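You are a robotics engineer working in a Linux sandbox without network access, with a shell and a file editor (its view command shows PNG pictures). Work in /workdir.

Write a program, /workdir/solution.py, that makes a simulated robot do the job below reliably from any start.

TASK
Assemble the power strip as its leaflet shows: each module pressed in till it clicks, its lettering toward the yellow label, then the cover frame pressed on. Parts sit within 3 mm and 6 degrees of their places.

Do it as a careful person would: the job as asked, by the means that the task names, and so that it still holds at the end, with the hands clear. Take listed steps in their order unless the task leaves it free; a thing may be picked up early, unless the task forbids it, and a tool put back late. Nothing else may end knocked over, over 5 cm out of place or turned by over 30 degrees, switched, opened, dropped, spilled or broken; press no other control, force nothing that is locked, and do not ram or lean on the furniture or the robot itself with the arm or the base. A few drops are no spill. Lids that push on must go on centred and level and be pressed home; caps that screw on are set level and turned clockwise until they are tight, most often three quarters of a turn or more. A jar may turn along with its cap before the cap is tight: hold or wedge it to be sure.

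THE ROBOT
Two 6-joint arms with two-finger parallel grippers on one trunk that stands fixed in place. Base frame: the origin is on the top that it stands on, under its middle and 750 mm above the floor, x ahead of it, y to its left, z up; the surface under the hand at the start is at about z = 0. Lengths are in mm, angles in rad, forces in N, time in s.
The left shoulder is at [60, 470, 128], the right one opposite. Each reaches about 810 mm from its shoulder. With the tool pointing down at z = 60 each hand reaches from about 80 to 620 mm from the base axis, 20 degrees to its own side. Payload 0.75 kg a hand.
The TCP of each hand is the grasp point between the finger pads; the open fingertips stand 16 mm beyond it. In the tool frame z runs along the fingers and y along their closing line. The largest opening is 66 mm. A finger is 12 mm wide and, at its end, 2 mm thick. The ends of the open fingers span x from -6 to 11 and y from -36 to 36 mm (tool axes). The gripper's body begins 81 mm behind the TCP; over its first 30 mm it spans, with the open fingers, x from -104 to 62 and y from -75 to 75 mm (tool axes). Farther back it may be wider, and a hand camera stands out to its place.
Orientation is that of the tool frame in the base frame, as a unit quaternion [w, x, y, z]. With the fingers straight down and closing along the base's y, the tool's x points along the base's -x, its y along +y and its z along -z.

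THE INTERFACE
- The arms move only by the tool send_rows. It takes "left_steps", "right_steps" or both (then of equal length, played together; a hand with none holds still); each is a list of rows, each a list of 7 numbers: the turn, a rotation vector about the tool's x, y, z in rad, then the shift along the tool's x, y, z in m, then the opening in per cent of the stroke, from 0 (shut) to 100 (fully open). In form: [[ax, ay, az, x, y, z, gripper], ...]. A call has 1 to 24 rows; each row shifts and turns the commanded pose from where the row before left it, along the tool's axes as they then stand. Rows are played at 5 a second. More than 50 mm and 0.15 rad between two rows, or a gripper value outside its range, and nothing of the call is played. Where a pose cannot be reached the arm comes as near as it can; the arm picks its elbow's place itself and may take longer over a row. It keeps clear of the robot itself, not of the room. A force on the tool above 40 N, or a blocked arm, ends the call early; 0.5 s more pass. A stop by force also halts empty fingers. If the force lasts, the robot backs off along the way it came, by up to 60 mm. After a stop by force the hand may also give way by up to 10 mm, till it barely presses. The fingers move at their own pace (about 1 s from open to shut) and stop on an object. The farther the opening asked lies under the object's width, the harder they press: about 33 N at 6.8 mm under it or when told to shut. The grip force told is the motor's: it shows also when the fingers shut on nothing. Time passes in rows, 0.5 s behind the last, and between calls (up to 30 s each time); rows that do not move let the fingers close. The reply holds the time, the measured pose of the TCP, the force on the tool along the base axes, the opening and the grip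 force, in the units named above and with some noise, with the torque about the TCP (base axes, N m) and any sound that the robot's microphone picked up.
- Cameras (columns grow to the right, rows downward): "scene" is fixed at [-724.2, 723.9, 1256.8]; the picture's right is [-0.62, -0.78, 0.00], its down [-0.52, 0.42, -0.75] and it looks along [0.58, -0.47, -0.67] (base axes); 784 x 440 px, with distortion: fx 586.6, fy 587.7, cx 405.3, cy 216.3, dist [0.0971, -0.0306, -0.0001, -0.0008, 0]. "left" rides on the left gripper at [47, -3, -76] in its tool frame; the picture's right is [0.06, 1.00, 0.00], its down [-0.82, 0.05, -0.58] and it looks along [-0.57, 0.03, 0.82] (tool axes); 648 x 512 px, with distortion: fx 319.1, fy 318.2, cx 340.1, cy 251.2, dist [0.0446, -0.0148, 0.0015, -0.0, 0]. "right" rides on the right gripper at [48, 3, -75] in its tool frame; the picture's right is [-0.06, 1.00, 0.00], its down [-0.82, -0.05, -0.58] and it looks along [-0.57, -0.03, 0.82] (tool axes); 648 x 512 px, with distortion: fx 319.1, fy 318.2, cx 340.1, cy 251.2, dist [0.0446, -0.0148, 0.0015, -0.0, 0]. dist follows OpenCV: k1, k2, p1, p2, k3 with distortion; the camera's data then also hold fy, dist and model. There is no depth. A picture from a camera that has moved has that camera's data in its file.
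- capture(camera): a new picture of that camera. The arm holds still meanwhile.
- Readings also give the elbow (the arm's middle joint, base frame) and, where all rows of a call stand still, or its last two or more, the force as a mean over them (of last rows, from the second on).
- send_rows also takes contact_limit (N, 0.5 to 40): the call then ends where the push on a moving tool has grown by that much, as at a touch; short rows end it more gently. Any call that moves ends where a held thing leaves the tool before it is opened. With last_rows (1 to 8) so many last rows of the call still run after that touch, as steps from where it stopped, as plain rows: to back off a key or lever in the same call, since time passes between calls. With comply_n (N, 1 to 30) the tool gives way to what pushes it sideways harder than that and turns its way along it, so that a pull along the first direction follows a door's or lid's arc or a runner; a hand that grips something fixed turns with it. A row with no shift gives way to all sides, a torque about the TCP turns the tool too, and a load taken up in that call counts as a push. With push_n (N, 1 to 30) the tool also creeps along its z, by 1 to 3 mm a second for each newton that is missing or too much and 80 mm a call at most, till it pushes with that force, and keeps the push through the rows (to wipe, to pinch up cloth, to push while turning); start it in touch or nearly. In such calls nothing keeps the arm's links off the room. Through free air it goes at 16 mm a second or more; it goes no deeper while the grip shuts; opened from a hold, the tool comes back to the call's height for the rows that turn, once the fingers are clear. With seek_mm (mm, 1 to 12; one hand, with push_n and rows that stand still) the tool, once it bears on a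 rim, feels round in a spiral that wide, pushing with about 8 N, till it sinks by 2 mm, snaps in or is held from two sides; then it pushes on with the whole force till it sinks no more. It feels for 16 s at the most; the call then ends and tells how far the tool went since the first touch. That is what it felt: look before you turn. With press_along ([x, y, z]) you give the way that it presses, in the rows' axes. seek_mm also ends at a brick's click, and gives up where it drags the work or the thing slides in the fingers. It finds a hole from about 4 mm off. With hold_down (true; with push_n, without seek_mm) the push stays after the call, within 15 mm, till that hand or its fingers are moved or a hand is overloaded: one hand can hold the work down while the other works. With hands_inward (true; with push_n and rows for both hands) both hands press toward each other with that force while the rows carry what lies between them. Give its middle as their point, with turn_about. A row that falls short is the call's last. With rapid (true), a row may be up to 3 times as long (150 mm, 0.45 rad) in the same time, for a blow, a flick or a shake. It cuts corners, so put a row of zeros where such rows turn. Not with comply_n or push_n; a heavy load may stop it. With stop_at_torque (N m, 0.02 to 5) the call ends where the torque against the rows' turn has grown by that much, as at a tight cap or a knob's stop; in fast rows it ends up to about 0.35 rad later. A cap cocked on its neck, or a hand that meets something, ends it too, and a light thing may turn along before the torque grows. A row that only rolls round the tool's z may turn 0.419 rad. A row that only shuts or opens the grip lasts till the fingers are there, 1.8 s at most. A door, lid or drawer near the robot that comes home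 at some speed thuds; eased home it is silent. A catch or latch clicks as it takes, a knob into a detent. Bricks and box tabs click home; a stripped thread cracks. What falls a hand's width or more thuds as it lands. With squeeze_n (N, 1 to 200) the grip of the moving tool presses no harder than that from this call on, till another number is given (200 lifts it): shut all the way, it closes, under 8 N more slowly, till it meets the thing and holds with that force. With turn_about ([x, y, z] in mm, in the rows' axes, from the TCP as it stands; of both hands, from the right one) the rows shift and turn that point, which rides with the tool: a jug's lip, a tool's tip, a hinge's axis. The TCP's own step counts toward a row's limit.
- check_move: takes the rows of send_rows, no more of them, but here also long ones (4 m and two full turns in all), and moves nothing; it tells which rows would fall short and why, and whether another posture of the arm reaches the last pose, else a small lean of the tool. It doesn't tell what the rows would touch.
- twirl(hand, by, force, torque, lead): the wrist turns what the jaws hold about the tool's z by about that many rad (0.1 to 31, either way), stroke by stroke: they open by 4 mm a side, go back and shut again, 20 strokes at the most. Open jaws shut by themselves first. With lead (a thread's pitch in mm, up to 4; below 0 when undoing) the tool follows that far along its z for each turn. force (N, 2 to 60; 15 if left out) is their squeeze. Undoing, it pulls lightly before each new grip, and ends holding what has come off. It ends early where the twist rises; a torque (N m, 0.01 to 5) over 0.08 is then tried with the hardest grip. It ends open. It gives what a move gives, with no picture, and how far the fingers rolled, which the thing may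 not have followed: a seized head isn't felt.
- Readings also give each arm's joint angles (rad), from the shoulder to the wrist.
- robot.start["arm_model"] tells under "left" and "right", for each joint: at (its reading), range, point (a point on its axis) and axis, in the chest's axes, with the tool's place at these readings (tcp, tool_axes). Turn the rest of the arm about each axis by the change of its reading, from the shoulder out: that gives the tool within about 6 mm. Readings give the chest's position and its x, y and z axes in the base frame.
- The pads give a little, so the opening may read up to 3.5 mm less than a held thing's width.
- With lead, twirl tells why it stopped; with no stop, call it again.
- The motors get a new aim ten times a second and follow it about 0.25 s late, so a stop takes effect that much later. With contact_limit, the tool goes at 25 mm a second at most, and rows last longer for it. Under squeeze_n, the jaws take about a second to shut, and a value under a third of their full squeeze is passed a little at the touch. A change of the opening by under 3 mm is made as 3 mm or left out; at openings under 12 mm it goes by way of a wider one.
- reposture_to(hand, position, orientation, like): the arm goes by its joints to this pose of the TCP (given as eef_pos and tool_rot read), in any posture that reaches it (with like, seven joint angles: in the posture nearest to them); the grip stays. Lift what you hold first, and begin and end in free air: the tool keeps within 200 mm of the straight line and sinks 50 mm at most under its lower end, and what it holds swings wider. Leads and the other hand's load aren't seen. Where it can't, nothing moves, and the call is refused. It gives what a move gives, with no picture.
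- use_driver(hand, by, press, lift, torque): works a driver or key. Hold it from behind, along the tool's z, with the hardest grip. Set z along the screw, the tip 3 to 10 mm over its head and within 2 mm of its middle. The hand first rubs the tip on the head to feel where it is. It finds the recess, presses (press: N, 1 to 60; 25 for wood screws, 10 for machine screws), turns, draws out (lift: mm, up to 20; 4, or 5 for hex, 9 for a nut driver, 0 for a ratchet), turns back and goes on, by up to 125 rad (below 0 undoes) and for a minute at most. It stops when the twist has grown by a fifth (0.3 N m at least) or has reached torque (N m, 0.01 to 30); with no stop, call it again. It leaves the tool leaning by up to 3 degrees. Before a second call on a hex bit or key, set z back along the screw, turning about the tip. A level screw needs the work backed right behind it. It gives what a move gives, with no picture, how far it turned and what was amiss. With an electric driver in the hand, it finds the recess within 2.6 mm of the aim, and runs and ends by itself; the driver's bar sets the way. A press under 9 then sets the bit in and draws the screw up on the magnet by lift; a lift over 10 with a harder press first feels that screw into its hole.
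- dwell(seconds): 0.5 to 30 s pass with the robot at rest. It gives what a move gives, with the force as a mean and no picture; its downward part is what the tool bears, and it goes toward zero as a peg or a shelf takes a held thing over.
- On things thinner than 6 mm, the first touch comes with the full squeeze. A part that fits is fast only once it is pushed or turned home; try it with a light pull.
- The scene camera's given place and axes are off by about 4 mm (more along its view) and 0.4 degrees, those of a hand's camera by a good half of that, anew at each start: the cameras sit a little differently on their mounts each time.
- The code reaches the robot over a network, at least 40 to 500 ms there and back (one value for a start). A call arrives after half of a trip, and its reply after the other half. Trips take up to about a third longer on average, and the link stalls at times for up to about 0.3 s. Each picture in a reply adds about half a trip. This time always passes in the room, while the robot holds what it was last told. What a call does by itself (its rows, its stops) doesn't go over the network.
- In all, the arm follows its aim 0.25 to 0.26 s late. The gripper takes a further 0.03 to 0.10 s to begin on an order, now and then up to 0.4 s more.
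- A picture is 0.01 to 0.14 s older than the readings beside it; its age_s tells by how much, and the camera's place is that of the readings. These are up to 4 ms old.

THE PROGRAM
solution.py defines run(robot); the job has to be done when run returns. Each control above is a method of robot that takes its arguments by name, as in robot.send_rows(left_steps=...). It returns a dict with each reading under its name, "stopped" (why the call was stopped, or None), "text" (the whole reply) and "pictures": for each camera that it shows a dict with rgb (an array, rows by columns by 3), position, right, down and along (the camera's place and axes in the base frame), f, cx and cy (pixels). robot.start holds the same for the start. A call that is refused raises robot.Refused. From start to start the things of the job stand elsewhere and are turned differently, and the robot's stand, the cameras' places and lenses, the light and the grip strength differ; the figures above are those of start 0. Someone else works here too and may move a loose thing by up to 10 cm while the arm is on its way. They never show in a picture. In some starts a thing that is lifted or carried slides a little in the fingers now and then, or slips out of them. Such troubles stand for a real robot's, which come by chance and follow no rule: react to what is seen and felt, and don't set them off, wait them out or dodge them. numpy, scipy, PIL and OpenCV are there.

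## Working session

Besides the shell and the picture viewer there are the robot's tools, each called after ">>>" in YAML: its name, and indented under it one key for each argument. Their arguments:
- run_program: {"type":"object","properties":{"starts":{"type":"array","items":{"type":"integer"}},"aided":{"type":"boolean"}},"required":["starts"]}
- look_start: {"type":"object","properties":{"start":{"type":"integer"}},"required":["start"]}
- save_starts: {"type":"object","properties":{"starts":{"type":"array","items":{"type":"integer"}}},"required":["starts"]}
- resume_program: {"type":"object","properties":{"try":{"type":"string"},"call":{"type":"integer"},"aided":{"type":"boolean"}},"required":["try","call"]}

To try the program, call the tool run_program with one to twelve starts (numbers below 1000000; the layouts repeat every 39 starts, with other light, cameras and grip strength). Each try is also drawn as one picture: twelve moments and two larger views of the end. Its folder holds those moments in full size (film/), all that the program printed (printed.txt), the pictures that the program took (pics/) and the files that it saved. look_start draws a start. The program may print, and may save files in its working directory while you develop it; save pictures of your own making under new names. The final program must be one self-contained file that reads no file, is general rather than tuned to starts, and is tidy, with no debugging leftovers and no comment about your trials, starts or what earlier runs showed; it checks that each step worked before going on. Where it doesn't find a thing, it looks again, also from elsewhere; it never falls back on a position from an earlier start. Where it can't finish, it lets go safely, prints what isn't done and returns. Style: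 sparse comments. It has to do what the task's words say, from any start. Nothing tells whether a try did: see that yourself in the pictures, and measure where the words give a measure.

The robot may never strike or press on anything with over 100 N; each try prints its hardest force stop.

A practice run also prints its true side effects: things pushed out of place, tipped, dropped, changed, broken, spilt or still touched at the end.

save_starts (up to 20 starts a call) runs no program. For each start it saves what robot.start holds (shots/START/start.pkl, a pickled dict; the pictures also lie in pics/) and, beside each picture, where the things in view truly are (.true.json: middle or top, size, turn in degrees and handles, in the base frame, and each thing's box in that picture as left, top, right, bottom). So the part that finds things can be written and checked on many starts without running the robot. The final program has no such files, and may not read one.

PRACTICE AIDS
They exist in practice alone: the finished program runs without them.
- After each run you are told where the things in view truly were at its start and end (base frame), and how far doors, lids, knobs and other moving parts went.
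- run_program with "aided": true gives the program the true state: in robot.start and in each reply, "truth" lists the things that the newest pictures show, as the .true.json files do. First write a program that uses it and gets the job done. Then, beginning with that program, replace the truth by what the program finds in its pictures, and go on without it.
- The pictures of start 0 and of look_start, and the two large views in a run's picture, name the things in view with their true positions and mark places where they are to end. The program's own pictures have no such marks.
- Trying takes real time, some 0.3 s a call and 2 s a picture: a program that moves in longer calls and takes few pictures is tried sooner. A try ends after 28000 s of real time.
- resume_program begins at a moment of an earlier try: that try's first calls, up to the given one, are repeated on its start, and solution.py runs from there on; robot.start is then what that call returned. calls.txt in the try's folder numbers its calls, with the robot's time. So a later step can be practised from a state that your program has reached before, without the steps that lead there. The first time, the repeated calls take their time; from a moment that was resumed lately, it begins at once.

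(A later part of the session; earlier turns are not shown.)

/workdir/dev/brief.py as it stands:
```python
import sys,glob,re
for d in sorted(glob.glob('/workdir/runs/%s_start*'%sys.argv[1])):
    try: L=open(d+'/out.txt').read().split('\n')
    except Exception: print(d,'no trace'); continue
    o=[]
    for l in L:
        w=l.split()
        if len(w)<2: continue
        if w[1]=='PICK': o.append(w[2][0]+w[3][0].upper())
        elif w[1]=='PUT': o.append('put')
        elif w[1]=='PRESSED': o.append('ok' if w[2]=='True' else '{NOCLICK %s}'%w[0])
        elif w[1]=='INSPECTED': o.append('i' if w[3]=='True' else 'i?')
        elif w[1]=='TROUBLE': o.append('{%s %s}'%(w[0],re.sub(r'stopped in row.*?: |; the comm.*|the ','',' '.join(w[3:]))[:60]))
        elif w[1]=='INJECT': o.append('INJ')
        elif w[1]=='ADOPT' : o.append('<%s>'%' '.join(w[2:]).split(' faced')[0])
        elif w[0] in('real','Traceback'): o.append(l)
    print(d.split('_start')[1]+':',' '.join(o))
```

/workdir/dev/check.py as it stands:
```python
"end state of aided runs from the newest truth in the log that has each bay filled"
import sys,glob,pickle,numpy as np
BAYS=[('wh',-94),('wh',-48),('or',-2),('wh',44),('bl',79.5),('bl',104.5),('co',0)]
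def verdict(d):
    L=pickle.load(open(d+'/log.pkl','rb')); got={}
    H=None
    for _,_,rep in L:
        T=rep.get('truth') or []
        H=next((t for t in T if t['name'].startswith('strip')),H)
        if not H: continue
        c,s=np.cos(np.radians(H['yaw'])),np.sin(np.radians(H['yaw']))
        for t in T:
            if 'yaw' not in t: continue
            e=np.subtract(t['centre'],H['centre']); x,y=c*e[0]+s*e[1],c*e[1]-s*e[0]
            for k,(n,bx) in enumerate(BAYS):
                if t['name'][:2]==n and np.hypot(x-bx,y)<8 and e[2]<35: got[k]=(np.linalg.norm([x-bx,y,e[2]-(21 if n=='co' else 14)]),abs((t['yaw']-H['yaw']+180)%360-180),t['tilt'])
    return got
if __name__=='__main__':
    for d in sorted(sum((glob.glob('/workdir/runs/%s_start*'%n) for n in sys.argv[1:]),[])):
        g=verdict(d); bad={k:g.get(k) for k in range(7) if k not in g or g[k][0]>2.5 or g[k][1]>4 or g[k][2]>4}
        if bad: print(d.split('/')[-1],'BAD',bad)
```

>>> run_program:
  starts: [100,101,102,103,104,105,106,107,108,109,110,111]
  aided: true

```text
start 100: the program ran to its end; ended at 645 s after 378 calls; force stops 0; side effects: none; picture: runs/024_start100/film.png
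truly, at the start (base frame, mm): strip housing middle [273.0, 83.0, 15.0], turned -81.0 degrees; white socket module middle [237.0, 316.0, 13.0], turned -125.0 degrees; white socket module middle [194.0, -128.0, 13.0], turned 1.0 degrees; orange charger module middle [270.0, -109.0, 13.0], turned 146.0 degrees; white socket module middle [366.0, 118.0, 13.0], turned -21.0 degrees; blue data module middle [253.0, -193.0, 11.0], turned -6.0 degrees; blue data module middle [102.0, 124.0, 11.0], turned 148.0 degrees; cover frame middle [480.0, -168.0, 6.0], turned 118.0 degrees; power strip leaflet middle [529.0, 200.0, 133.0], turned -90.0 degrees; used paper cup middle [766.0, -26.0, 46.0], turned -111.0 degrees
truly, at the end (base frame, mm): strip housing middle [273.0, 83.0, 15.0], turned -81.0 degrees; white socket module middle [266.0, 131.0, 29.0], turned -81.0 degrees; white socket module middle [280.0, 40.0, 29.0], turned -81.0 degrees; orange charger module middle [273.0, 85.0, 29.0], turned -81.0 degrees; white socket module middle [259.0, 176.0, 29.0], turned -81.0 degrees; blue data module middle [289.0, -20.0, 29.0], turned -81.0 degrees; blue data module middle [285.0, 5.0, 29.0], turned -81.0 degrees; cover frame middle [273.0, 83.0, 36.0], turned -81.0 degrees; power strip leaflet middle [529.0, 200.0, 133.0], turned -90.0 degrees; tea towel middle [446.0, 565.0, 3.0], its own corners [[320.0, 665.0, 1.0], [319.0, 659.0, 3.0], [327.0, 660.0, 4.0], [330.0, 663.0, 7.0]], 26% lying open
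The power strip is assembled.

start 101: the program ran to its end; ended at 629 s after 344 calls; force stops 0; side effects: none; picture: runs/024_start101/film.png
truly, at the start (base frame, mm): strip housing middle [280.0, 122.0, 15.0], turned -95.0 degrees; white socket module middle [181.0, 364.0, 13.0], turned -15.0 degrees; white socket module middle [146.0, -141.0, 13.0], turned -172.0 degrees; orange charger module middle [249.0, -326.0, 13.0], turned -168.0 degrees; white socket module middle [181.0, 61.0, 13.0], turned -173.0 degrees; blue data module middle [91.0, 40.0, 11.0], turned -119.0 degrees; blue data module middle [301.0, 392.0, 11.0], turned 39.0 degrees; cover frame middle [372.0, 73.0, 6.0], turned -88.0 degrees; power strip leaflet middle [529.0, 200.0, 133.0], turned -90.0 degrees; tea towel middle [446.0, 565.0, 3.0], its own corners [[319.0, 665.0, 1.0], [319.0, 659.0, 3.0], [327.0, 660.0, 4.0], [330.0, 663.0, 7.0]], 26% lying open
truly, at the end (base frame, mm): strip housing middle [280.0, 122.0, 15.0], turned -95.0 degrees; white socket module middle [289.0, 215.0, 29.0], turned -95.0 degrees; white socket module middle [276.0, 78.0, 29.0], turned -95.0 degrees; orange charger module middle [281.0, 124.0, 29.0], turned -95.0 degrees; white socket module middle [285.0, 170.0, 29.0], turned -95.0 degrees; blue data module middle [270.0, 18.0, 29.0], turned -95.0 degrees; blue data module middle [273.0, 43.0, 29.0], turned -95.0 degrees; cover frame middle [280.0, 122.0, 36.0], turned -95.0 degrees; power strip leaflet middle [529.0, 200.0, 133.0], turned -90.0 degrees; tea towel middle [446.0, 565.0, 3.0], its own corners [[319.0, 665.0, 1.0], [319.0, 659.0, 3.0], [327.0, 660.0, 4.0], [330.0, 663.0, 7.0]], 26% lying open
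The power strip is assembled.

start 102: the program ran to its end; ended at 689 s after 375 calls; force stops 0; side effects: none; picture: runs/024_start102/film.png
truly, at the start (base frame, mm): strip housing middle [273.0, 2.0, 15.0], turned 97.0 degrees; white socket module middle [273.0, -179.0, 13.0], turned -135.0 degrees; white socket module middle [286.0, -253.0, 13.0], turned 116.0 degrees; orange charger module middle [184.0, -361.0, 13.0], turned -122.0 degrees; white socket module middle [259.0, 362.0, 13.0], turned 111.0 degrees; blue data module middle [134.0, 38.0, 11.0], turned 43.0 degrees; blue data module middle [344.0, 171.0, 11.0], turned 29.0 degrees; cover frame middle [370.0, -30.0, 6.0], turned -90.0 degrees; power strip leaflet middle [515.0, 105.0, 133.0], turned -90.0 degrees; tea towel middle [446.0, 465.0, 3.0], its own corners [[320.0, 565.0, 1.0], [319.0, 559.0, 3.0], [327.0, 560.0, 4.0], [330.0, 563.0, 7.0]], 26% lying open; used paper cup middle [766.0, -126.0, 46.0], turned -111.0 degrees
truly, at the end (base frame, mm): strip housing middle [273.0, 2.0, 15.0], turned 97.0 degrees; white socket module middle [279.0, -46.0, 29.0], turned 98.0 degrees; white socket module middle [285.0, -91.0, 29.0], turned 98.0 degrees; orange charger module middle [273.0, 0.0, 29.0], turned 98.0 degrees; white socket module middle [267.0, 46.0, 29.0], turned 97.0 degrees; blue data module middle [260.0, 106.0, 29.0], turned 97.0 degrees; blue data module middle [263.0, 81.0, 29.0], turned 97.0 degrees; cover frame middle [273.0, 2.0, 36.0], turned 97.0 degrees; tea towel middle [446.0, 465.0, 3.0], its own corners [[320.0, 565.0, 1.0], [319.0, 559.0, 3.0], [327.0, 560.0, 4.0], [330.0, 563.0, 7.0]], 26% lying open
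The power strip is assembled.

start 103: the program ran to its end; ended at 659 s after 386 calls; force stops 1, the hardest at 40 N; side effects: none; picture: runs/024_start103/film.png
truly, at the start (base frame, mm): strip housing middle [229.0, 10.0, 15.0], turned -91.0 degrees; white socket module middle [194.0, 254.0, 13.0], turned -61.0 degrees; white socket module middle [467.0, -120.0, 13.0], turned 8.0 degrees; orange charger module middle [21.0, -95.0, 13.0], turned 79.0 degrees; white socket module middle [298.0, 184.0, 13.0], turned 73.0 degrees; blue data module middle [355.0, -267.0, 11.0], turned -41.0 degrees; blue data module middle [137.0, 59.0, 11.0], turned -99.0 degrees; cover frame middle [315.0, 6.0, 6.0], turned -93.0 degrees; power strip leaflet middle [479.0, 150.0, 133.0], turned -90.0 degrees; tea towel middle [396.0, 515.0, 3.0], its own corners [[270.0, 615.0, 1.0], [269.0, 609.0, 3.0], [277.0, 610.0, 4.0], [280.0, 613.0, 7.0]], 26% lying open; used paper cup middle [716.0, -76.0, 46.0], turned -111.0 degrees; used paper cup middle [719.0, -186.0, 46.0], turned -90.0 degrees
truly, at the end (base frame, mm): strip housing middle [229.0, 10.0, 15.0], turned -91.0 degrees; white socket module middle [230.0, 58.0, 29.0], turned -91.0 degrees; white socket module middle [229.0, -34.0, 29.0], turned -91.0 degrees; orange charger module middle [229.0, 12.0, 29.0], turned -91.0 degrees; white socket module middle [231.0, 104.0, 29.0], turned -91.0 degrees; blue data module middle [228.0, -70.0, 29.0], turned -91.0 degrees; blue data module middle [228.0, -95.0, 29.0], turned -91.0 degrees; cover frame middle [229.0, 10.0, 36.0], turned -91.0 degrees; tea towel middle [396.0, 515.0, 3.0], its own corners [[270.0, 615.0, 1.0], [269.0,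 609.0, 3.0], [277.0, 610.0, 4.0], [280.0, 613.0, 7.0]], 26% lying open; power strip leaflet middle [479.0, 150.0, 133.0], turned -90.0 degrees
The power strip is assembled.

start 104: the program ran to its end; ended at 658 s after 368 calls; force stops 0; side effects: none; picture: runs/024_start104/film.png
truly, at the start (base frame, mm): strip housing middle [233.0, 215.0, 15.0], turned 76.0 degrees; white socket module middle [65.0, -69.0, 13.0], turned -6.0 degrees; white socket module middle [202.0, -25.0, 13.0], turned 56.0 degrees; orange charger module middle [199.0, -128.0, 13.0], turned 23.0 degrees; white socket module middle [82.0, 280.0, 13.0], turned 27.0 degrees; blue data module middle [146.0, -270.0, 11.0], turned 172.0 degrees; blue data module middle [127.0, -87.0, 11.0], turned 90.0 degrees; cover frame middle [335.0, -62.0, 6.0], turned -90.0 degrees; tea towel middle [396.0, 465.0, 3.0], its own corners [[269.0, 565.0, 1.0], [269.0, 559.0, 3.0], [277.0, 560.0, 4.0], [280.0, 563.0, 7.0]], 26% lying open; pinched used paper cup middle [729.0, -357.0, 46.0], turned -90.0 degrees; used paper cup middle [719.0, -236.0, 46.0], turned -90.0 degrees; power strip leaflet middle [479.0, 100.0, 133.0], turned -90.0 degrees
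truly, at the end (base frame, mm): strip housing middle [233.0, 215.0, 15.0], turned 76.0 degrees; white socket module middle [244.0, 258.0, 29.0], turned 76.0 degrees; white socket module middle [210.0, 124.0, 29.0], turned 76.0 degrees; orange charger module middle [232.0, 213.0, 29.0], turned 76.0 degrees; white socket module middle [221.0, 169.0, 29.0], turned 76.0 degrees; blue data module middle [252.0, 292.0, 29.0], turned 76.0 degrees; blue data module middle [258.0, 317.0, 29.0], turned 76.0 degrees; cover frame middle [233.0, 215.0, 36.0], turned 76.0 degrees; tea towel middle [396.0, 465.0, 3.0], its own corners [[269.0, 565.0, 1.0], [269.0, 559.0, 3.0], [277.0, 560.0, 4.0], [280.0, 563.0, 7.0]], 26% lying open; power strip leaflet middle [479.0, 100.0, 133.0], turned -90.0 degrees
The power strip is assembled.

start 105: the program ran to its end; ended at 573 s after 288 calls; force stops 0; side effects: none; picture: runs/024_start105/film.png
truly, at the start (base frame, mm): strip housing middle [44.0, 209.0, 15.0], turned -66.0 degrees; white socket module middle [202.0, 22.0, 13.0], turned 77.0 degrees; white socket module middle [82.0, -87.0, 13.0], turned -42.0 degrees; orange charger module middle [190.0, -88.0, 13.0], turned 149.0 degrees; white socket module middle [197.0, 397.0, 13.0], turned -14.0 degrees; blue data module middle [95.0, -15.0, 11.0], turned -139.0 degrees; blue data module middle [164.0, 105.0, 11.0], turned -132.0 degrees; cover frame middle [282.0, 55.0, 6.0], turned -94.0 degrees; power strip leaflet middle [462.0, 230.0, 133.0], turned -90.0 degrees; tea towel middle [396.0, 615.0, 3.0], its own corners [[270.0, 715.0, 1.0], [269.0, 709.0, 3.0], [277.0, 710.0, 4.0], [280.0, 713.0, 7.0]], 26% lying open
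truly, at the end (base frame, mm): strip housing middle [44.0, 209.0, 15.0], turned -66.0 degrees; white socket module middle [25.0, 253.0, 30.0], turned -66.0 degrees; white socket module middle [61.0, 168.0, 29.0], turned -66.0 degrees; orange charger module middle [43.0, 211.0, 30.0], turned -66.0 degrees; white socket module middle [6.0, 295.0, 30.0], turned -66.0 degrees; blue data module middle [86.0, 113.0, 29.0], turned -66.0 degrees; blue data module middle [76.0, 136.0, 29.0], turned -66.0 degrees; cover frame middle [44.0, 209.0, 36.0], turned -66.0 degrees; power strip leaflet middle [462.0, 230.0, 133.0], turned -90.0 degrees; tea towel middle [396.0, 615.0, 3.0], its own corners [[270.0, 715.0, 1.0], [269.0, 709.0, 3.0], [277.0, 710.0, 4.0], [280.0, 713.0, 7.0]], 26% lying open
The power strip is assembled.

start 106: the program ran to its end; ended at 627 s after 342 calls; force stops 1, the hardest at 40 N; side effects: none; picture: runs/024_start106/film.png
truly, at the start (base frame, mm): strip housing middle [185.0, -97.0, 15.0], turned -171.0 degrees; white socket module middle [135.0, 64.0, 13.0], turned 135.0 degrees; white socket module middle [214.0, 76.0, 13.0], turned -3.0 degrees; white socket module middle [224.0, 8.0, 13.0], turned -71.0 degrees; blue data module middle [264.0, -187.0, 11.0], turned -161.0 degrees; blue data module middle [169.0, 197.0, 11.0], turned 142.0 degrees; cover frame middle [377.0, -11.0, 6.0], turned -91.0 degrees; power strip leaflet middle [524.0, 61.0, 133.0], turned -91.0 degrees; tea towel middle [446.0, 465.0, 3.0], its own corners [[320.0, 565.0, 1.0], [319.0, 559.0, 3.0], [327.0, 560.0, 4.0], [330.0, 563.0, 7.0]], 26% lying open
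truly, at the end (base frame, mm): strip housing middle [185.0, -97.0, 15.0], turned -171.0 degrees; white socket module middle [278.0, -82.0, 29.0], turned -171.0 degrees; white socket module middle [142.0, -104.0, 29.0], turned -171.0 degrees; orange charger module middle [187.0, -97.0, 29.0], turned -171.0 degrees; white socket module middle [232.0, -89.0, 29.0], turned -171.0 degrees; blue data module middle [82.0, -114.0, 29.0], turned -171.0 degrees; blue data module middle [106.0, -110.0, 29.0], turned -171.0 degrees; cover frame middle [185.0, -97.0, 36.0], turned -171.0 degrees; tea towel middle [446.0, 465.0, 3.0], its own corners [[320.0, 565.0, 1.0], [319.0, 559.0, 3.0], [327.0, 560.0, 4.0], [330.0, 563.0, 7.0]], 26% lying open
The power strip is assembled.

start 107: the program ran to its end; ended at 586 s after 353 calls; force stops 0; side effects: none; picture: runs/024_start107/film.png
truly, at the start (base frame, mm): strip housing middle [198.0, 19.0, 15.0], turned 177.0 degrees; white socket module middle [131.0, 142.0, 13.0], turned -6.0 degrees; white socket module middle [158.0, -191.0, 13.0], turned 126.0 degrees; orange charger module middle [350.0, -401.0, 13.0], turned 57.0 degrees; white socket module middle [204.0, -79.0, 13.0], turned -10.0 degrees; blue data module middle [347.0, -289.0, 11.0], turned 131.0 degrees; blue data module middle [277.0, 120.0, 11.0], turned -140.0 degrees; cover frame middle [370.0, -80.0, 6.0], turned -90.0 degrees; power strip leaflet middle [525.0, 45.0, 133.0], turned -88.0 degrees; tea towel middle [446.0, 415.0, 3.0], its own corners [[320.0, 515.0, 1.0], [319.0, 509.0, 3.0], [327.0, 510.0, 4.0], [330.0, 513.0, 7.0]], 26% lying open
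truly, at the end (base frame, mm): strip housing middle [198.0, 19.0, 15.0], turned 177.0 degrees; white socket module middle [292.0, 14.0, 29.0], turned 177.0 degrees; white socket module middle [246.0, 16.0, 29.0], turned 177.0 degrees; orange charger module middle [200.0, 18.0, 29.0], turned 177.0 degrees; white socket module middle [155.0, 21.0, 29.0], turned 177.0 degrees; blue data module middle [119.0, 22.0, 29.0], turned 177.0 degrees; blue data module middle [94.0, 23.0, 29.0], turned 177.0 degrees; cover frame middle [198.0, 19.0, 36.0], turned 177.0 degrees; tea towel middle [446.0, 415.0, 3.0], its own corners [[320.0, 515.0, 1.0], [319.0, 509.0, 3.0], [327.0, 510.0, 4.0], [330.0, 513.0, 7.0]], 26% lying open
The power strip is assembled.

start 108: the program ran to its end; ended at 578 s after 350 calls; force stops 2, the hardest at 40 N; side effects: none; picture: runs/024_start108/film.png
truly, at the start (base frame, mm): strip housing middle [279.0, -27.0, 15.0], turned -86.0 degrees; white socket module middle [235.0, 255.0, 13.0], turned 145.0 degrees; white socket module middle [196.0, -189.0, 13.0], turned -59.0 degrees; orange charger module middle [288.0, -299.0, 13.0], turned -40.0 degrees; white socket module middle [312.0, 218.0, 13.0], turned -113.0 degrees; blue data module middle [435.0, -257.0, 11.0], turned -158.0 degrees; blue data module middle [142.0, -34.0, 11.0], turned -163.0 degrees; cover frame middle [374.0, -84.0, 6.0], turned 91.0 degrees; power strip leaflet middle [533.0, 101.0, 133.0], turned -88.0 degrees; tea towel middle [446.0, 465.0, 3.0], its own corners [[320.0, 565.0, 1.0], [319.0, 559.0, 3.0], [327.0, 560.0, 4.0], [330.0, 563.0, 7.0]], 26% lying open
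truly, at the end (base frame, mm): strip housing middle [279.0, -27.0, 15.0], turned -86.0 degrees; white socket module middle [275.0, 21.0, 29.0], turned -86.0 degrees; white socket module middle [282.0, -71.0, 29.0], turned -86.0 degrees; orange charger module middle [279.0, -25.0, 29.0], turned -86.0 degrees; white socket module middle [272.0, 67.0, 29.0], turned -86.0 degrees; blue data module middle [284.0, -106.0, 29.0], turned -86.0 degrees; blue data module middle [286.0, -131.0, 29.0], turned -86.0 degrees; cover frame middle [279.0, -27.0, 36.0], turned -86.0 degrees; tea towel middle [446.0, 465.0, 3.0], its own corners [[320.0, 565.0, 1.0], [319.0, 559.0, 3.0], [327.0, 560.0, 4.0], [330.0, 563.0, 7.0]], 26% lying open
The power strip is assembled.

start 109: the program ran to its end; ended at 683 s after 357 calls; force stops 0; side effects: none; picture: runs/024_start109/film.png
truly, at the start (base frame, mm): strip housing middle [290.0, 25.0, 15.0], turned 90.0 degrees; white socket module middle [372.0, 307.0, 13.0], turned -69.0 degrees; white socket module middle [457.0, -162.0, 13.0], turned 87.0 degrees; orange charger module middle [154.0, 65.0, 13.0], turned 15.0 degrees; white socket module middle [203.0, 351.0, 13.0], turned -125.0 degrees; blue data module middle [173.0, 192.0, 11.0], turned 82.0 degrees; blue data module middle [245.0, 421.0, 11.0], turned -79.0 degrees; cover frame middle [382.0, 111.0, 6.0], turned -89.0 degrees; tea towel middle [446.0, 565.0, 3.0], its own corners [[320.0, 665.0, 1.0], [319.0, 659.0, 3.0], [327.0, 660.0, 4.0], [330.0, 663.0, 7.0]], 26% lying open; power strip leaflet middle [529.0, 200.0, 133.0], turned -90.0 degrees
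truly, at the end (base frame, mm): strip housing middle [290.0, 25.0, 15.0], turned 90.0 degrees; white socket module middle [290.0, -23.0, 29.0], turned 90.0 degrees; white socket module middle [290.0, -69.0, 29.0], turned 90.0 degrees; orange charger module middle [290.0, 23.0, 29.0], turned 90.0 degrees; white socket module middle [290.0, 69.0, 29.0], turned 90.0 degrees; blue data module middle [290.0, 104.0, 29.0], turned 90.0 degrees; blue data module middle [290.0, 129.0, 29.0], turned 90.0 degrees; cover frame middle [290.0, 25.0, 36.0], turned 90.0 degrees; power strip leaflet middle [529.0, 200.0, 133.0], turned -90.0 degrees; tea towel middle [446.0, 565.0, 3.0], its own corners [[320.0, 665.0, 1.0], [319.0, 659.0, 3.0], [327.0, 660.0, 4.0], [330.0, 663.0, 7.0]], 26% lying open
The power strip is assembled.

start 110: the program ran to its end; ended at 557 s after 334 calls; force stops 1, the hardest at 40 N; side effects: none; picture: runs/024_start110/film.png
truly, at the start (base frame, mm): strip housing middle [260.0, 7.0, 15.0], turned -88.0 degrees; white socket module middle [188.0, 268.0, 13.0], turned 6.0 degrees; white socket module middle [114.0, -172.0, 13.0], turned -156.0 degrees; orange charger module middle [450.0, -189.0, 13.0], turned 11.0 degrees; white socket module middle [122.0, 89.0, 13.0], turned 44.0 degrees; blue data module middle [247.0, -195.0, 11.0], turned -139.0 degrees; blue data module middle [253.0, 317.0, 11.0], turned 115.0 degrees; cover frame middle [369.0, -24.0, 6.0], turned -91.0 degrees; power strip leaflet middle [530.0, 84.0, 133.0], turned -86.0 degrees; tea towel middle [446.0, 465.0, 3.0], its own corners [[319.0, 565.0, 1.0], [319.0, 559.0, 3.0], [327.0, 560.0, 4.0], [330.0, 563.0, 7.0]], 26% lying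 open
truly, at the end (base frame, mm): strip housing middle [260.0, 7.0, 15.0], turned -88.0 degrees; white socket module middle [258.0, 101.0, 29.0], turned -88.0 degrees; white socket module middle [262.0, -37.0, 29.0], turned -88.0 degrees; orange charger module middle [260.0, 9.0, 29.0], turned -88.0 degrees; white socket module middle [259.0, 55.0, 29.0], turned -88.0 degrees; blue data module middle [263.0, -97.0, 29.0], turned -88.0 degrees; blue data module middle [263.0, -72.0, 29.0], turned -88.0 degrees; cover frame middle [260.0, 7.0, 36.0], turned -88.0 degrees; tea towel middle [446.0, 465.0, 3.0], its own corners [[319.0, 565.0, 1.0], [319.0, 559.0, 3.0], [327.0, 560.0, 4.0], [330.0, 563.0, 7.0]], 26% lying open
The power strip is assembled.

start 111: the program ran to its end; ended at 629 s after 347 calls; force stops 0; side effects: none; picture: runs/024_start111/film.png
truly, at the start (base frame, mm): strip housing middle [171.0, -27.0, 15.0], turned -87.0 degrees; white socket module middle [294.0, 307.0, 13.0], turned -66.0 degrees; white socket module middle [369.0, -223.0, 13.0], turned -32.0 degrees; orange charger module middle [199.0, -364.0, 13.0], turned 85.0 degrees; white socket module middle [184.0, 202.0, 13.0], turned -124.0 degrees; blue data module middle [345.0, -146.0, 11.0], turned 18.0 degrees; blue data module middle [380.0, 235.0, 11.0], turned 13.0 degrees; cover frame middle [311.0, 47.0, 6.0], turned -77.0 degrees; power strip leaflet middle [533.0, 105.0, 133.0], turned -90.0 degrees; tea towel middle [446.0, 465.0, 3.0], its own corners [[320.0, 565.0, 1.0], [319.0, 559.0, 3.0], [327.0, 560.0, 4.0], [330.0, 563.0, 7.0]], 26% lying open; used paper cup middle [766.0, -126.0, 46.0], turned -111.0 degrees
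truly, at the end (base frame, mm): strip housing middle [171.0, -27.0, 15.0], turned -87.0 degrees; white socket module middle [166.0, 67.0, 29.0], turned -87.0 degrees; white socket module middle [173.0, -71.0, 29.0], turned -87.0 degrees; orange charger module middle [170.0, -25.0, 29.0], turned -87.0 degrees; white socket module middle [168.0, 21.0, 29.0], turned -87.0 degrees; blue data module middle [174.0, -107.0, 29.0], turned -87.0 degrees; blue data module middle [176.0, -132.0, 29.0], turned -87.0 degrees; cover frame middle [171.0, -27.0, 36.0], turned -87.0 degrees; tea towel middle [446.0, 465.0, 3.0], its own corners [[320.0, 565.0, 1.0], [319.0, 559.0, 3.0], [327.0, 560.0, 4.0], [330.0, 563.0, 7.0]], 26% lying open
The power strip is assembled.
```

```bash
cd /workdir && ls && export OMP_NUM_THREADS=1 && python dev/check.py 024 && python dev/brief.py 024 | head -100
```

```text
__pycache__
build.sh
dev
mont.py
pics
runs
shots
solution.py
src
start0
tab.py
v
100: wL ok wL ok wR {#107 white module is not where it was} <white [211. -56. 13.] lean 0 up 2> wL ok oR ok i bR put bR ok bR put bR ok cR ok real 838 cpu 123
101: wL ok wL ok wR ok oR ok bL put bL ok bL put bR ok cL ok real 782 cpu 120
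102: wR ok wR ok wL ok oR ok i bL put bL ok bL put bL put bL ok cR ok real 857 cpu 132
103: wL {#31 white module is not where it was} wL {#48 left arm held thing left tool} <white [228. 101. 46.] lean 16 up 2> wL ok wL ok wR ok oR ok bR put bR ok bL put bR ok cR {#340 right arm held thing left tool} <cover [228. 11. 37.] lean 2 up 2> cL {#358 left arm held thing left tool} <cover [228. 5. 39.] lean 2 up 2> ok real 859 cpu 160
104: wL ok wL ok wL ok oR put oL ok i bR put bL ok bR put bL ok cL ok real 793 cpu 121
105: wL ok wL ok wL ok oL ok bL ok bL ok cL ok real 732 cpu 110
106: wR ok wR ok wR ok oR ok i bL put bR ok bR put bR ok cR ok real 783 cpu 123
107: wL ok wR ok wR ok oR ok i bR put bR ok bL put {#260 left arm fell short} put bL ok cR ok real 767 cpu 117
108: wL ok wL ok wR ok oR ok i bR put bR ok bR put bR ok cR ok real 814 cpu 134
109: wR ok wL ok wL ok oL ok i bL put bL ok bL put bL put bL ok cL ok real 823 cpu 126
110: wL ok wL ok wR ok oR ok bL put bR ok bR put bR ok cR ok real 775 cpu 122
111: wL ok wL ok wR ok oR ok bR put bR ok bL put bR ok cL {#297 cover has moved} cL {#302 cover is not where it was} <cover [309. -5. 6.] lean 0 up 2> cL ok real 802 cpu 122
```

```bash
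cd /workdir && cat build.sh && wc -l src/* && cat src/a_geom* src/b_model*
```

```text
#!/bin/bash
# build.sh [dev files...]: concatenates src/ (and the given dev files) into solution.py
cd /workdir
python - "$@" <<'P'
import glob,sys
parts=[open(f).read().strip('\n') for f in sorted(glob.glob('src/[a-z]_*.py'))+sys.argv[1:]]
open('solution.py','w').write('\n\n\n'.join(parts)+'\n')
P
python -m py_compile solution.py && wc -l solution.py
  151 src/a_geom.py
  119 src/b_model.py
  189 src/c_view.py
  154 src/d_arm.py
  109 src/e_space.py
  212 src/f_find.py
   63 src/g_calibrate.py
  339 src/h_world.py
  185 src/i_plan.py
  375 src/j_job.py
 1896 total
"""Assemble the modular power strip: sockets, charger, data modules, then the cover frame.

The hand cameras fit edge models to the parts. Those fits also calibrate the arms' joint offsets
as the work goes on. Lengths are in mm; poses are 4x4 matrices.
"""
import functools
import itertools
import re

import cv2
import numpy as np
from scipy.sparse.csgraph import dijkstra

# The leaflet's layout in the housing's frame. The yellow label and the lettering face -y.
BAYS = [('white', -94.0), ('white', -48.0), ('orange', -2.0), ('white', 44.0), ('blue', 79.5), ('blue', 104.5)]
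ORDER = ['white', 'orange', 'blue']
SIZE = {'white': (42, 42, 26), 'orange': (42, 42, 26), 'blue': (21, 42, 26),
        'housing': (248, 58, 30), 'cover': (248, 58, 12)}
PLAY, BAY_DEPTH = 0.7, 14.0
# On a module's face: the outlines of its dark holes, anticlockwise, and patches (x0, x1, y0, y1, shade).
HOLES = {'white': [[(x - 1.1, -8.9), (x + 1.1, -8.9), (x + 1.1, -1.1), (x - 1.1, -1.1)] for x in (-6.3, 6.3)]
         + [[(3 * np.cos(a), 9 + 3 * np.sin(a)) for a in np.arange(8) * np.pi / 4]],
         'orange': [[(-6.5, y - 2.5), (6.5, y - 2.5), (6.5, y + 2.5), (-6.5, y + 2.5)] for y in (0, 10)],
         'blue': [[(-5.9, 2), (5.9, 2), (5.9, 10.7), (2.9, 10.7), (2.9, 13.9), (-2.9, 13.9), (-2.9, 10.7), (-5.9, 10.7)]]}
PATCHES = {'white': [(-13, 13, -16.5, -12.4, -0.25)],
           'orange': [(-8.5, 8.5, -16.5, -12.3, -0.4)],
           'blue': [(-3.8, 3.8, 2, 6, -0.4), (-7.5, 7.5, -16.8, -12.4, 0.8)]}
LEAFLET_WIDTH, LEAFLET_HEIGHT, LEAFLET_LEAN, LEAFLET_DEPTH = 420.0, 265.0, 134.0, 193.0

# A finger's outline in the tool frame (y from the pad outward): the tip's corners and two edges.
FINGER = np.array([[8.2, 0.6, 17.6], [-1.7, 0.1, 16.3], [-25.2, 6.6, -48.6], [17.9, 21.8, -31.0]])
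TIP = np.array([3.0, 0.0, 16.5])
STROKE = 66.0
EYE = np.eye(4)


class Failed(Exception):
    """A step did not work; the caller may try again."""


class Stuck(Exception):
    """There is no use in trying again."""


def pose(rotation=None, position=(0, 0, 0)):
    T = np.eye(4)
    if rotation is not None:
        T[:3, :3] = rotation
    T[:3, 3] = position
    return T


def shift(x, y, z):
    return pose(None, (x, y, z))


def from_vec(v):
    return pose(cv2.Rodrigues(np.array(v[:3], float))[0], v[3:])


def to_vec(T):
    return np.r_[cv2.Rodrigues(T[:3, :3].copy())[0].ravel(), T[:3, 3]]


def turn(axis, degrees):
    return from_vec(np.eye(6)['xyz'.index(axis)] * np.radians(degrees))


def inv(T):
    return pose(T[:3, :3].T, -T[:3, :3].T @ T[:3, 3])


def apply(T, points):
    return np.asarray(points) @ T[:3, :3].T + T[:3, 3]


def adjoint(T):
    A = np.kron(np.eye(2), T[:3, :3])
    A[3:, :3] = np.cross(T[:3, 3], T[:3, :3].T).T
    return A


def quaternion_pose(q, position):
    q = np.array(q, float) / np.linalg.norm(q)
    K = np.cross(q[1:], np.eye(3)).T
    return pose(np.eye(3) + 2 * q[0] * K + 2 * K @ K, position)


def angle(T):
    return np.degrees(np.arccos(np.clip((np.trace(T[:3, :3]) - 1) / 2, -1, 1)))


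def distance(A, B):
    return np.linalg.norm(A[:3, 3] - B[:3, 3])


def raised(T, height):
    return shift(0, 0, height) @ T


def up_axis(T):
    return int(np.argmax(abs(T[2, :3])))


def levelled(T):
    """The nearest pose that has one of its axes vertical."""
    k = up_axis(T)
    correction = from_vec(np.r_[np.cross(T[:3, k] * np.sign(T[2, k]), [0, 0, 1]), 0, 0, 0])
    R = correction[:3, :3] @ T[:3, :3]
    return pose(R, T[:3, 3])


def pointing_down(x, y, z, yaw, tilt=0.0):
    """A tool pose; yaw 0 has the camera on the -x side, and a positive tilt lifts the camera."""
    return shift(x, y, z) @ turn('z', yaw) @ turn('y', 180 + tilt)


def corners(size):
    return np.array(list(itertools.product((-0.5, 0.5), repeat=3))) * size


def spread(degrees, mm, T=EYE):
    """The covariance of the pose T, given along the axes that T is expressed in."""
    A = np.kron(np.eye(2), T[:3, :3])
    return A.T @ np.diag(np.r_[np.radians(np.ones(3) * degrees), np.ones(3) * mm] ** 2) @ A


def ramp(values, zero, one):
    return np.clip((values - zero) / (one - zero), 0, 1)


def resting(kind, T):
    """The pose set down on the table, on the face that is lowest."""
    T = levelled(T)
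    T[2, 3] = SIZE[kind][up_axis(T)] / 2
    return T


def seat(bay):
    """Where the module of that bay, or the cover (None), ends up in the housing's frame."""
    top = SIZE['housing'][2] / 2
    if bay is None:
        return shift(0, 0, top + SIZE['cover'][2] / 2)
    kind, x = BAYS[bay]
    return shift(x, 0, top - BAY_DEPTH + SIZE[kind][2] / 2)


def entry(bay):
    """How high above its seat the part begins to enter, and how high it is let go."""
    return (12.0, 3.0) if bay is None else (BAY_DEPTH, 8.5)


class Model:
    """Points along a part's edges. An edge is (from, to, normal, other normal, role, darker side)."""

    def __init__(self, edges, step, solids=()):
        rows, roles = [], []
        for a, b, n1, n2, role, dark in edges:
            a, b = np.array(a, float), np.array(b, float)
            length = np.linalg.norm(b - a)
            n = max(1, int((length - 1.5) / step))
            for t in 0.75 + (np.arange(n) + 0.5) / n * (length - 1.5):
                rows.append([a + (b - a) * t / length, (b - a) / length, n1, n2, dark])
                roles.append(role)
        self.points, self.along, self.n1, self.n2, self.dark = np.array(rows, float).transpose(1, 0, 2)
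        self.outline, self.fold = np.array(roles) == 'outline', np.array(roles) == 'fold'
        self.step = step
        self.solids = np.array(solids, float).reshape(-1, 2, 3)

    def facing(self, eye):
        sight = eye - self.points
        sight /= np.linalg.norm(sight, axis=1)[:, None]
        a, b = (sight * self.n1).sum(1), (sight * self.n2).sum(1)
        shown = np.select([self.outline, self.fold], [(a > 0) != (b > 0), np.minimum(a, b) > 0.2], np.maximum(a, b) > 0.15)
        return shown & ~behind(eye, self.points, self.solids)


def behind(eye, points, boxes):
    """Which points one of the boxes (low corner, high corner) hides from the eye."""
    d = (eye - points)[:, None] + 1e-9
    a = (boxes[:, 0] + 0.15 - points[:, None]) / d
    b = (boxes[:, 1] - 0.15 - points[:, None]) / d
    near, far = np.minimum(a, b).max(2), np.maximum(a, b).min(2)
    return ((near < far) & (far > 0) & (near < 1)).any(1)


UP, NONE = (0, 0, 1), (0, 0, 0)
SIDES = np.array([(0, -1, 0), (1, 0, 0), (0, 1, 0), (-1, 0, 0)], float)


def ring(x0, x1, y0, y1, z):
    return np.array([(x0, y0, z), (x1, y0, z), (x1, y1, z), (x0, y1, z)], float)


def contour_edges(points, shade):
    """The edges of a level patch that is lighter (1) or darker (-1) than what lies round it."""
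    return [(a, b, UP, UP, 'line', shade * np.cross(b - a, UP) / np.linalg.norm(b - a))
            for a, b in zip(points, np.roll(points, -1, 0))]


def wall_edges(top, outward, depth):
    """The upper and lower edges of four walls, which look darker than what lies beside them."""
    edges, drop = [], np.array([0, 0, depth])
    for a, b, normal in zip(top, np.roll(top, -1, 0), SIDES * outward):
        edges.append((a, b, UP, normal, 'line', -np.array(UP)))
        if depth:
            edges.append((a - drop, b - drop, normal, normal, 'line', UP))
    return edges


def module_rings(kind, bottom=2.0, top=0.7):
    x, y, z = np.array(SIZE[kind]) / 2
    return [ring(c - x, x - c, c - y, y - c, h) for c, h in ((bottom, -z), (0, bottom - z), (0, z - top), (top, z))]


def module_edges(kind, marked):
    """A chamfered box; without marks it is the same whichever way up it lies."""
    rings = module_rings(kind) if marked else module_rings(kind, 0.8, 0.8)
    edges = []
    for i, j in ((0, 1), (1, 2), (2, 3), (3, 0)):
        normals = [[-np.array(UP), (SIDES[s] - UP) * 0.707, SIDES[s], (SIDES[s] + UP) * 0.707, UP] for s in (i, j)]
        edges += [(r[i], r[j], normals[0][k], normals[0][k + 1], 'outline', NONE) for k, r in enumerate(rings)]
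        edges += [(rings[1][j], rings[2][j], SIDES[i], SIDES[j], role, NONE) for role in ('outline', 'fold')]
        for middle, face in (((rings[0] + rings[1]) / 2, -np.array(UP)), ((rings[2] + rings[3]) / 2, UP)):
            edges.append((middle[i], middle[j], SIDES[i], face, 'fold', NONE))
    for hole in HOLES[kind] if marked else ():
        edges += contour_edges(np.c_[hole, np.full(len(hole), SIZE[kind][2] / 2)], -1)
    return edges


@functools.cache
def strip_model(kind, filled=()):
    """The housing or the cover: a bar with one opening per module. filled: the bays that hold theirs."""
    x, y, z = np.array(SIZE[kind]) / 2
    inner = SIZE['white'][1] / 2 + PLAY
    spans = [(c - SIZE[k][0] / 2 - PLAY, c + SIZE[k][0] / 2 + PLAY) for k, c in BAYS]
    walls = np.r_[-x, np.ravel(spans), x].reshape(-1, 2)
    solids = [((a, -y, -z), (b, y, z)) for a, b in walls] + [((-x, -y, -z), (x, -inner, z)), ((-x, inner, -z), (x, y, z))]
    edges = wall_edges(ring(-x, x, -y, y, z), 1, 2 * z)
    for a, b in spans:
        edges += wall_edges(ring(a, b, -inner, inner, z), -1, 2 * z if kind == 'cover' else 0)
    if kind == 'housing':
        floor = z - BAY_DEPTH
        solids.append(((-x, -y, -z), (x, y, floor)))
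        for (_, c), side in itertools.product(BAYS, (-9, 9)):
            edges += contour_edges(ring(c - 6.15, c + 6.15, side - 1.65, side + 1.65, floor + 0.55), 1)
    for bay in filled:
        module, centre = BAYS[bay][0], seat(bay)[:3, 3]
        half = np.array(SIZE[module]) / 2 - 0.3
        solids.append((centre - half, centre + half))
        edges += [(centre + a, centre + b, *rest) for a, b, *rest in module_edges(module, True) if min(a[2], b[2]) > 0]
    return Model(edges, 2.5, solids)


def finger_outline(gap, side):
    return (FINGER + [0, gap / 2, 0]) * [1, side, 1]


def finger_model(gap):
    edges = []
    for side in (-1, 1):
        f = finger_outline(gap, side)
        edges += [(f[a], f[b], (1, 0, -1), (1, 0, -1), 'line', (f.mean(0) - f[a]) / 30)
                  for a, b in ((0, 1), (1, 2), (0, 3))]
    return Model(edges, 1.5)


MODELS = {kind: Model(module_edges(kind, True), 1.5) for kind in ORDER}
BLANKS = {kind: Model(module_edges(kind, False), 1.5) for kind in ORDER}
```

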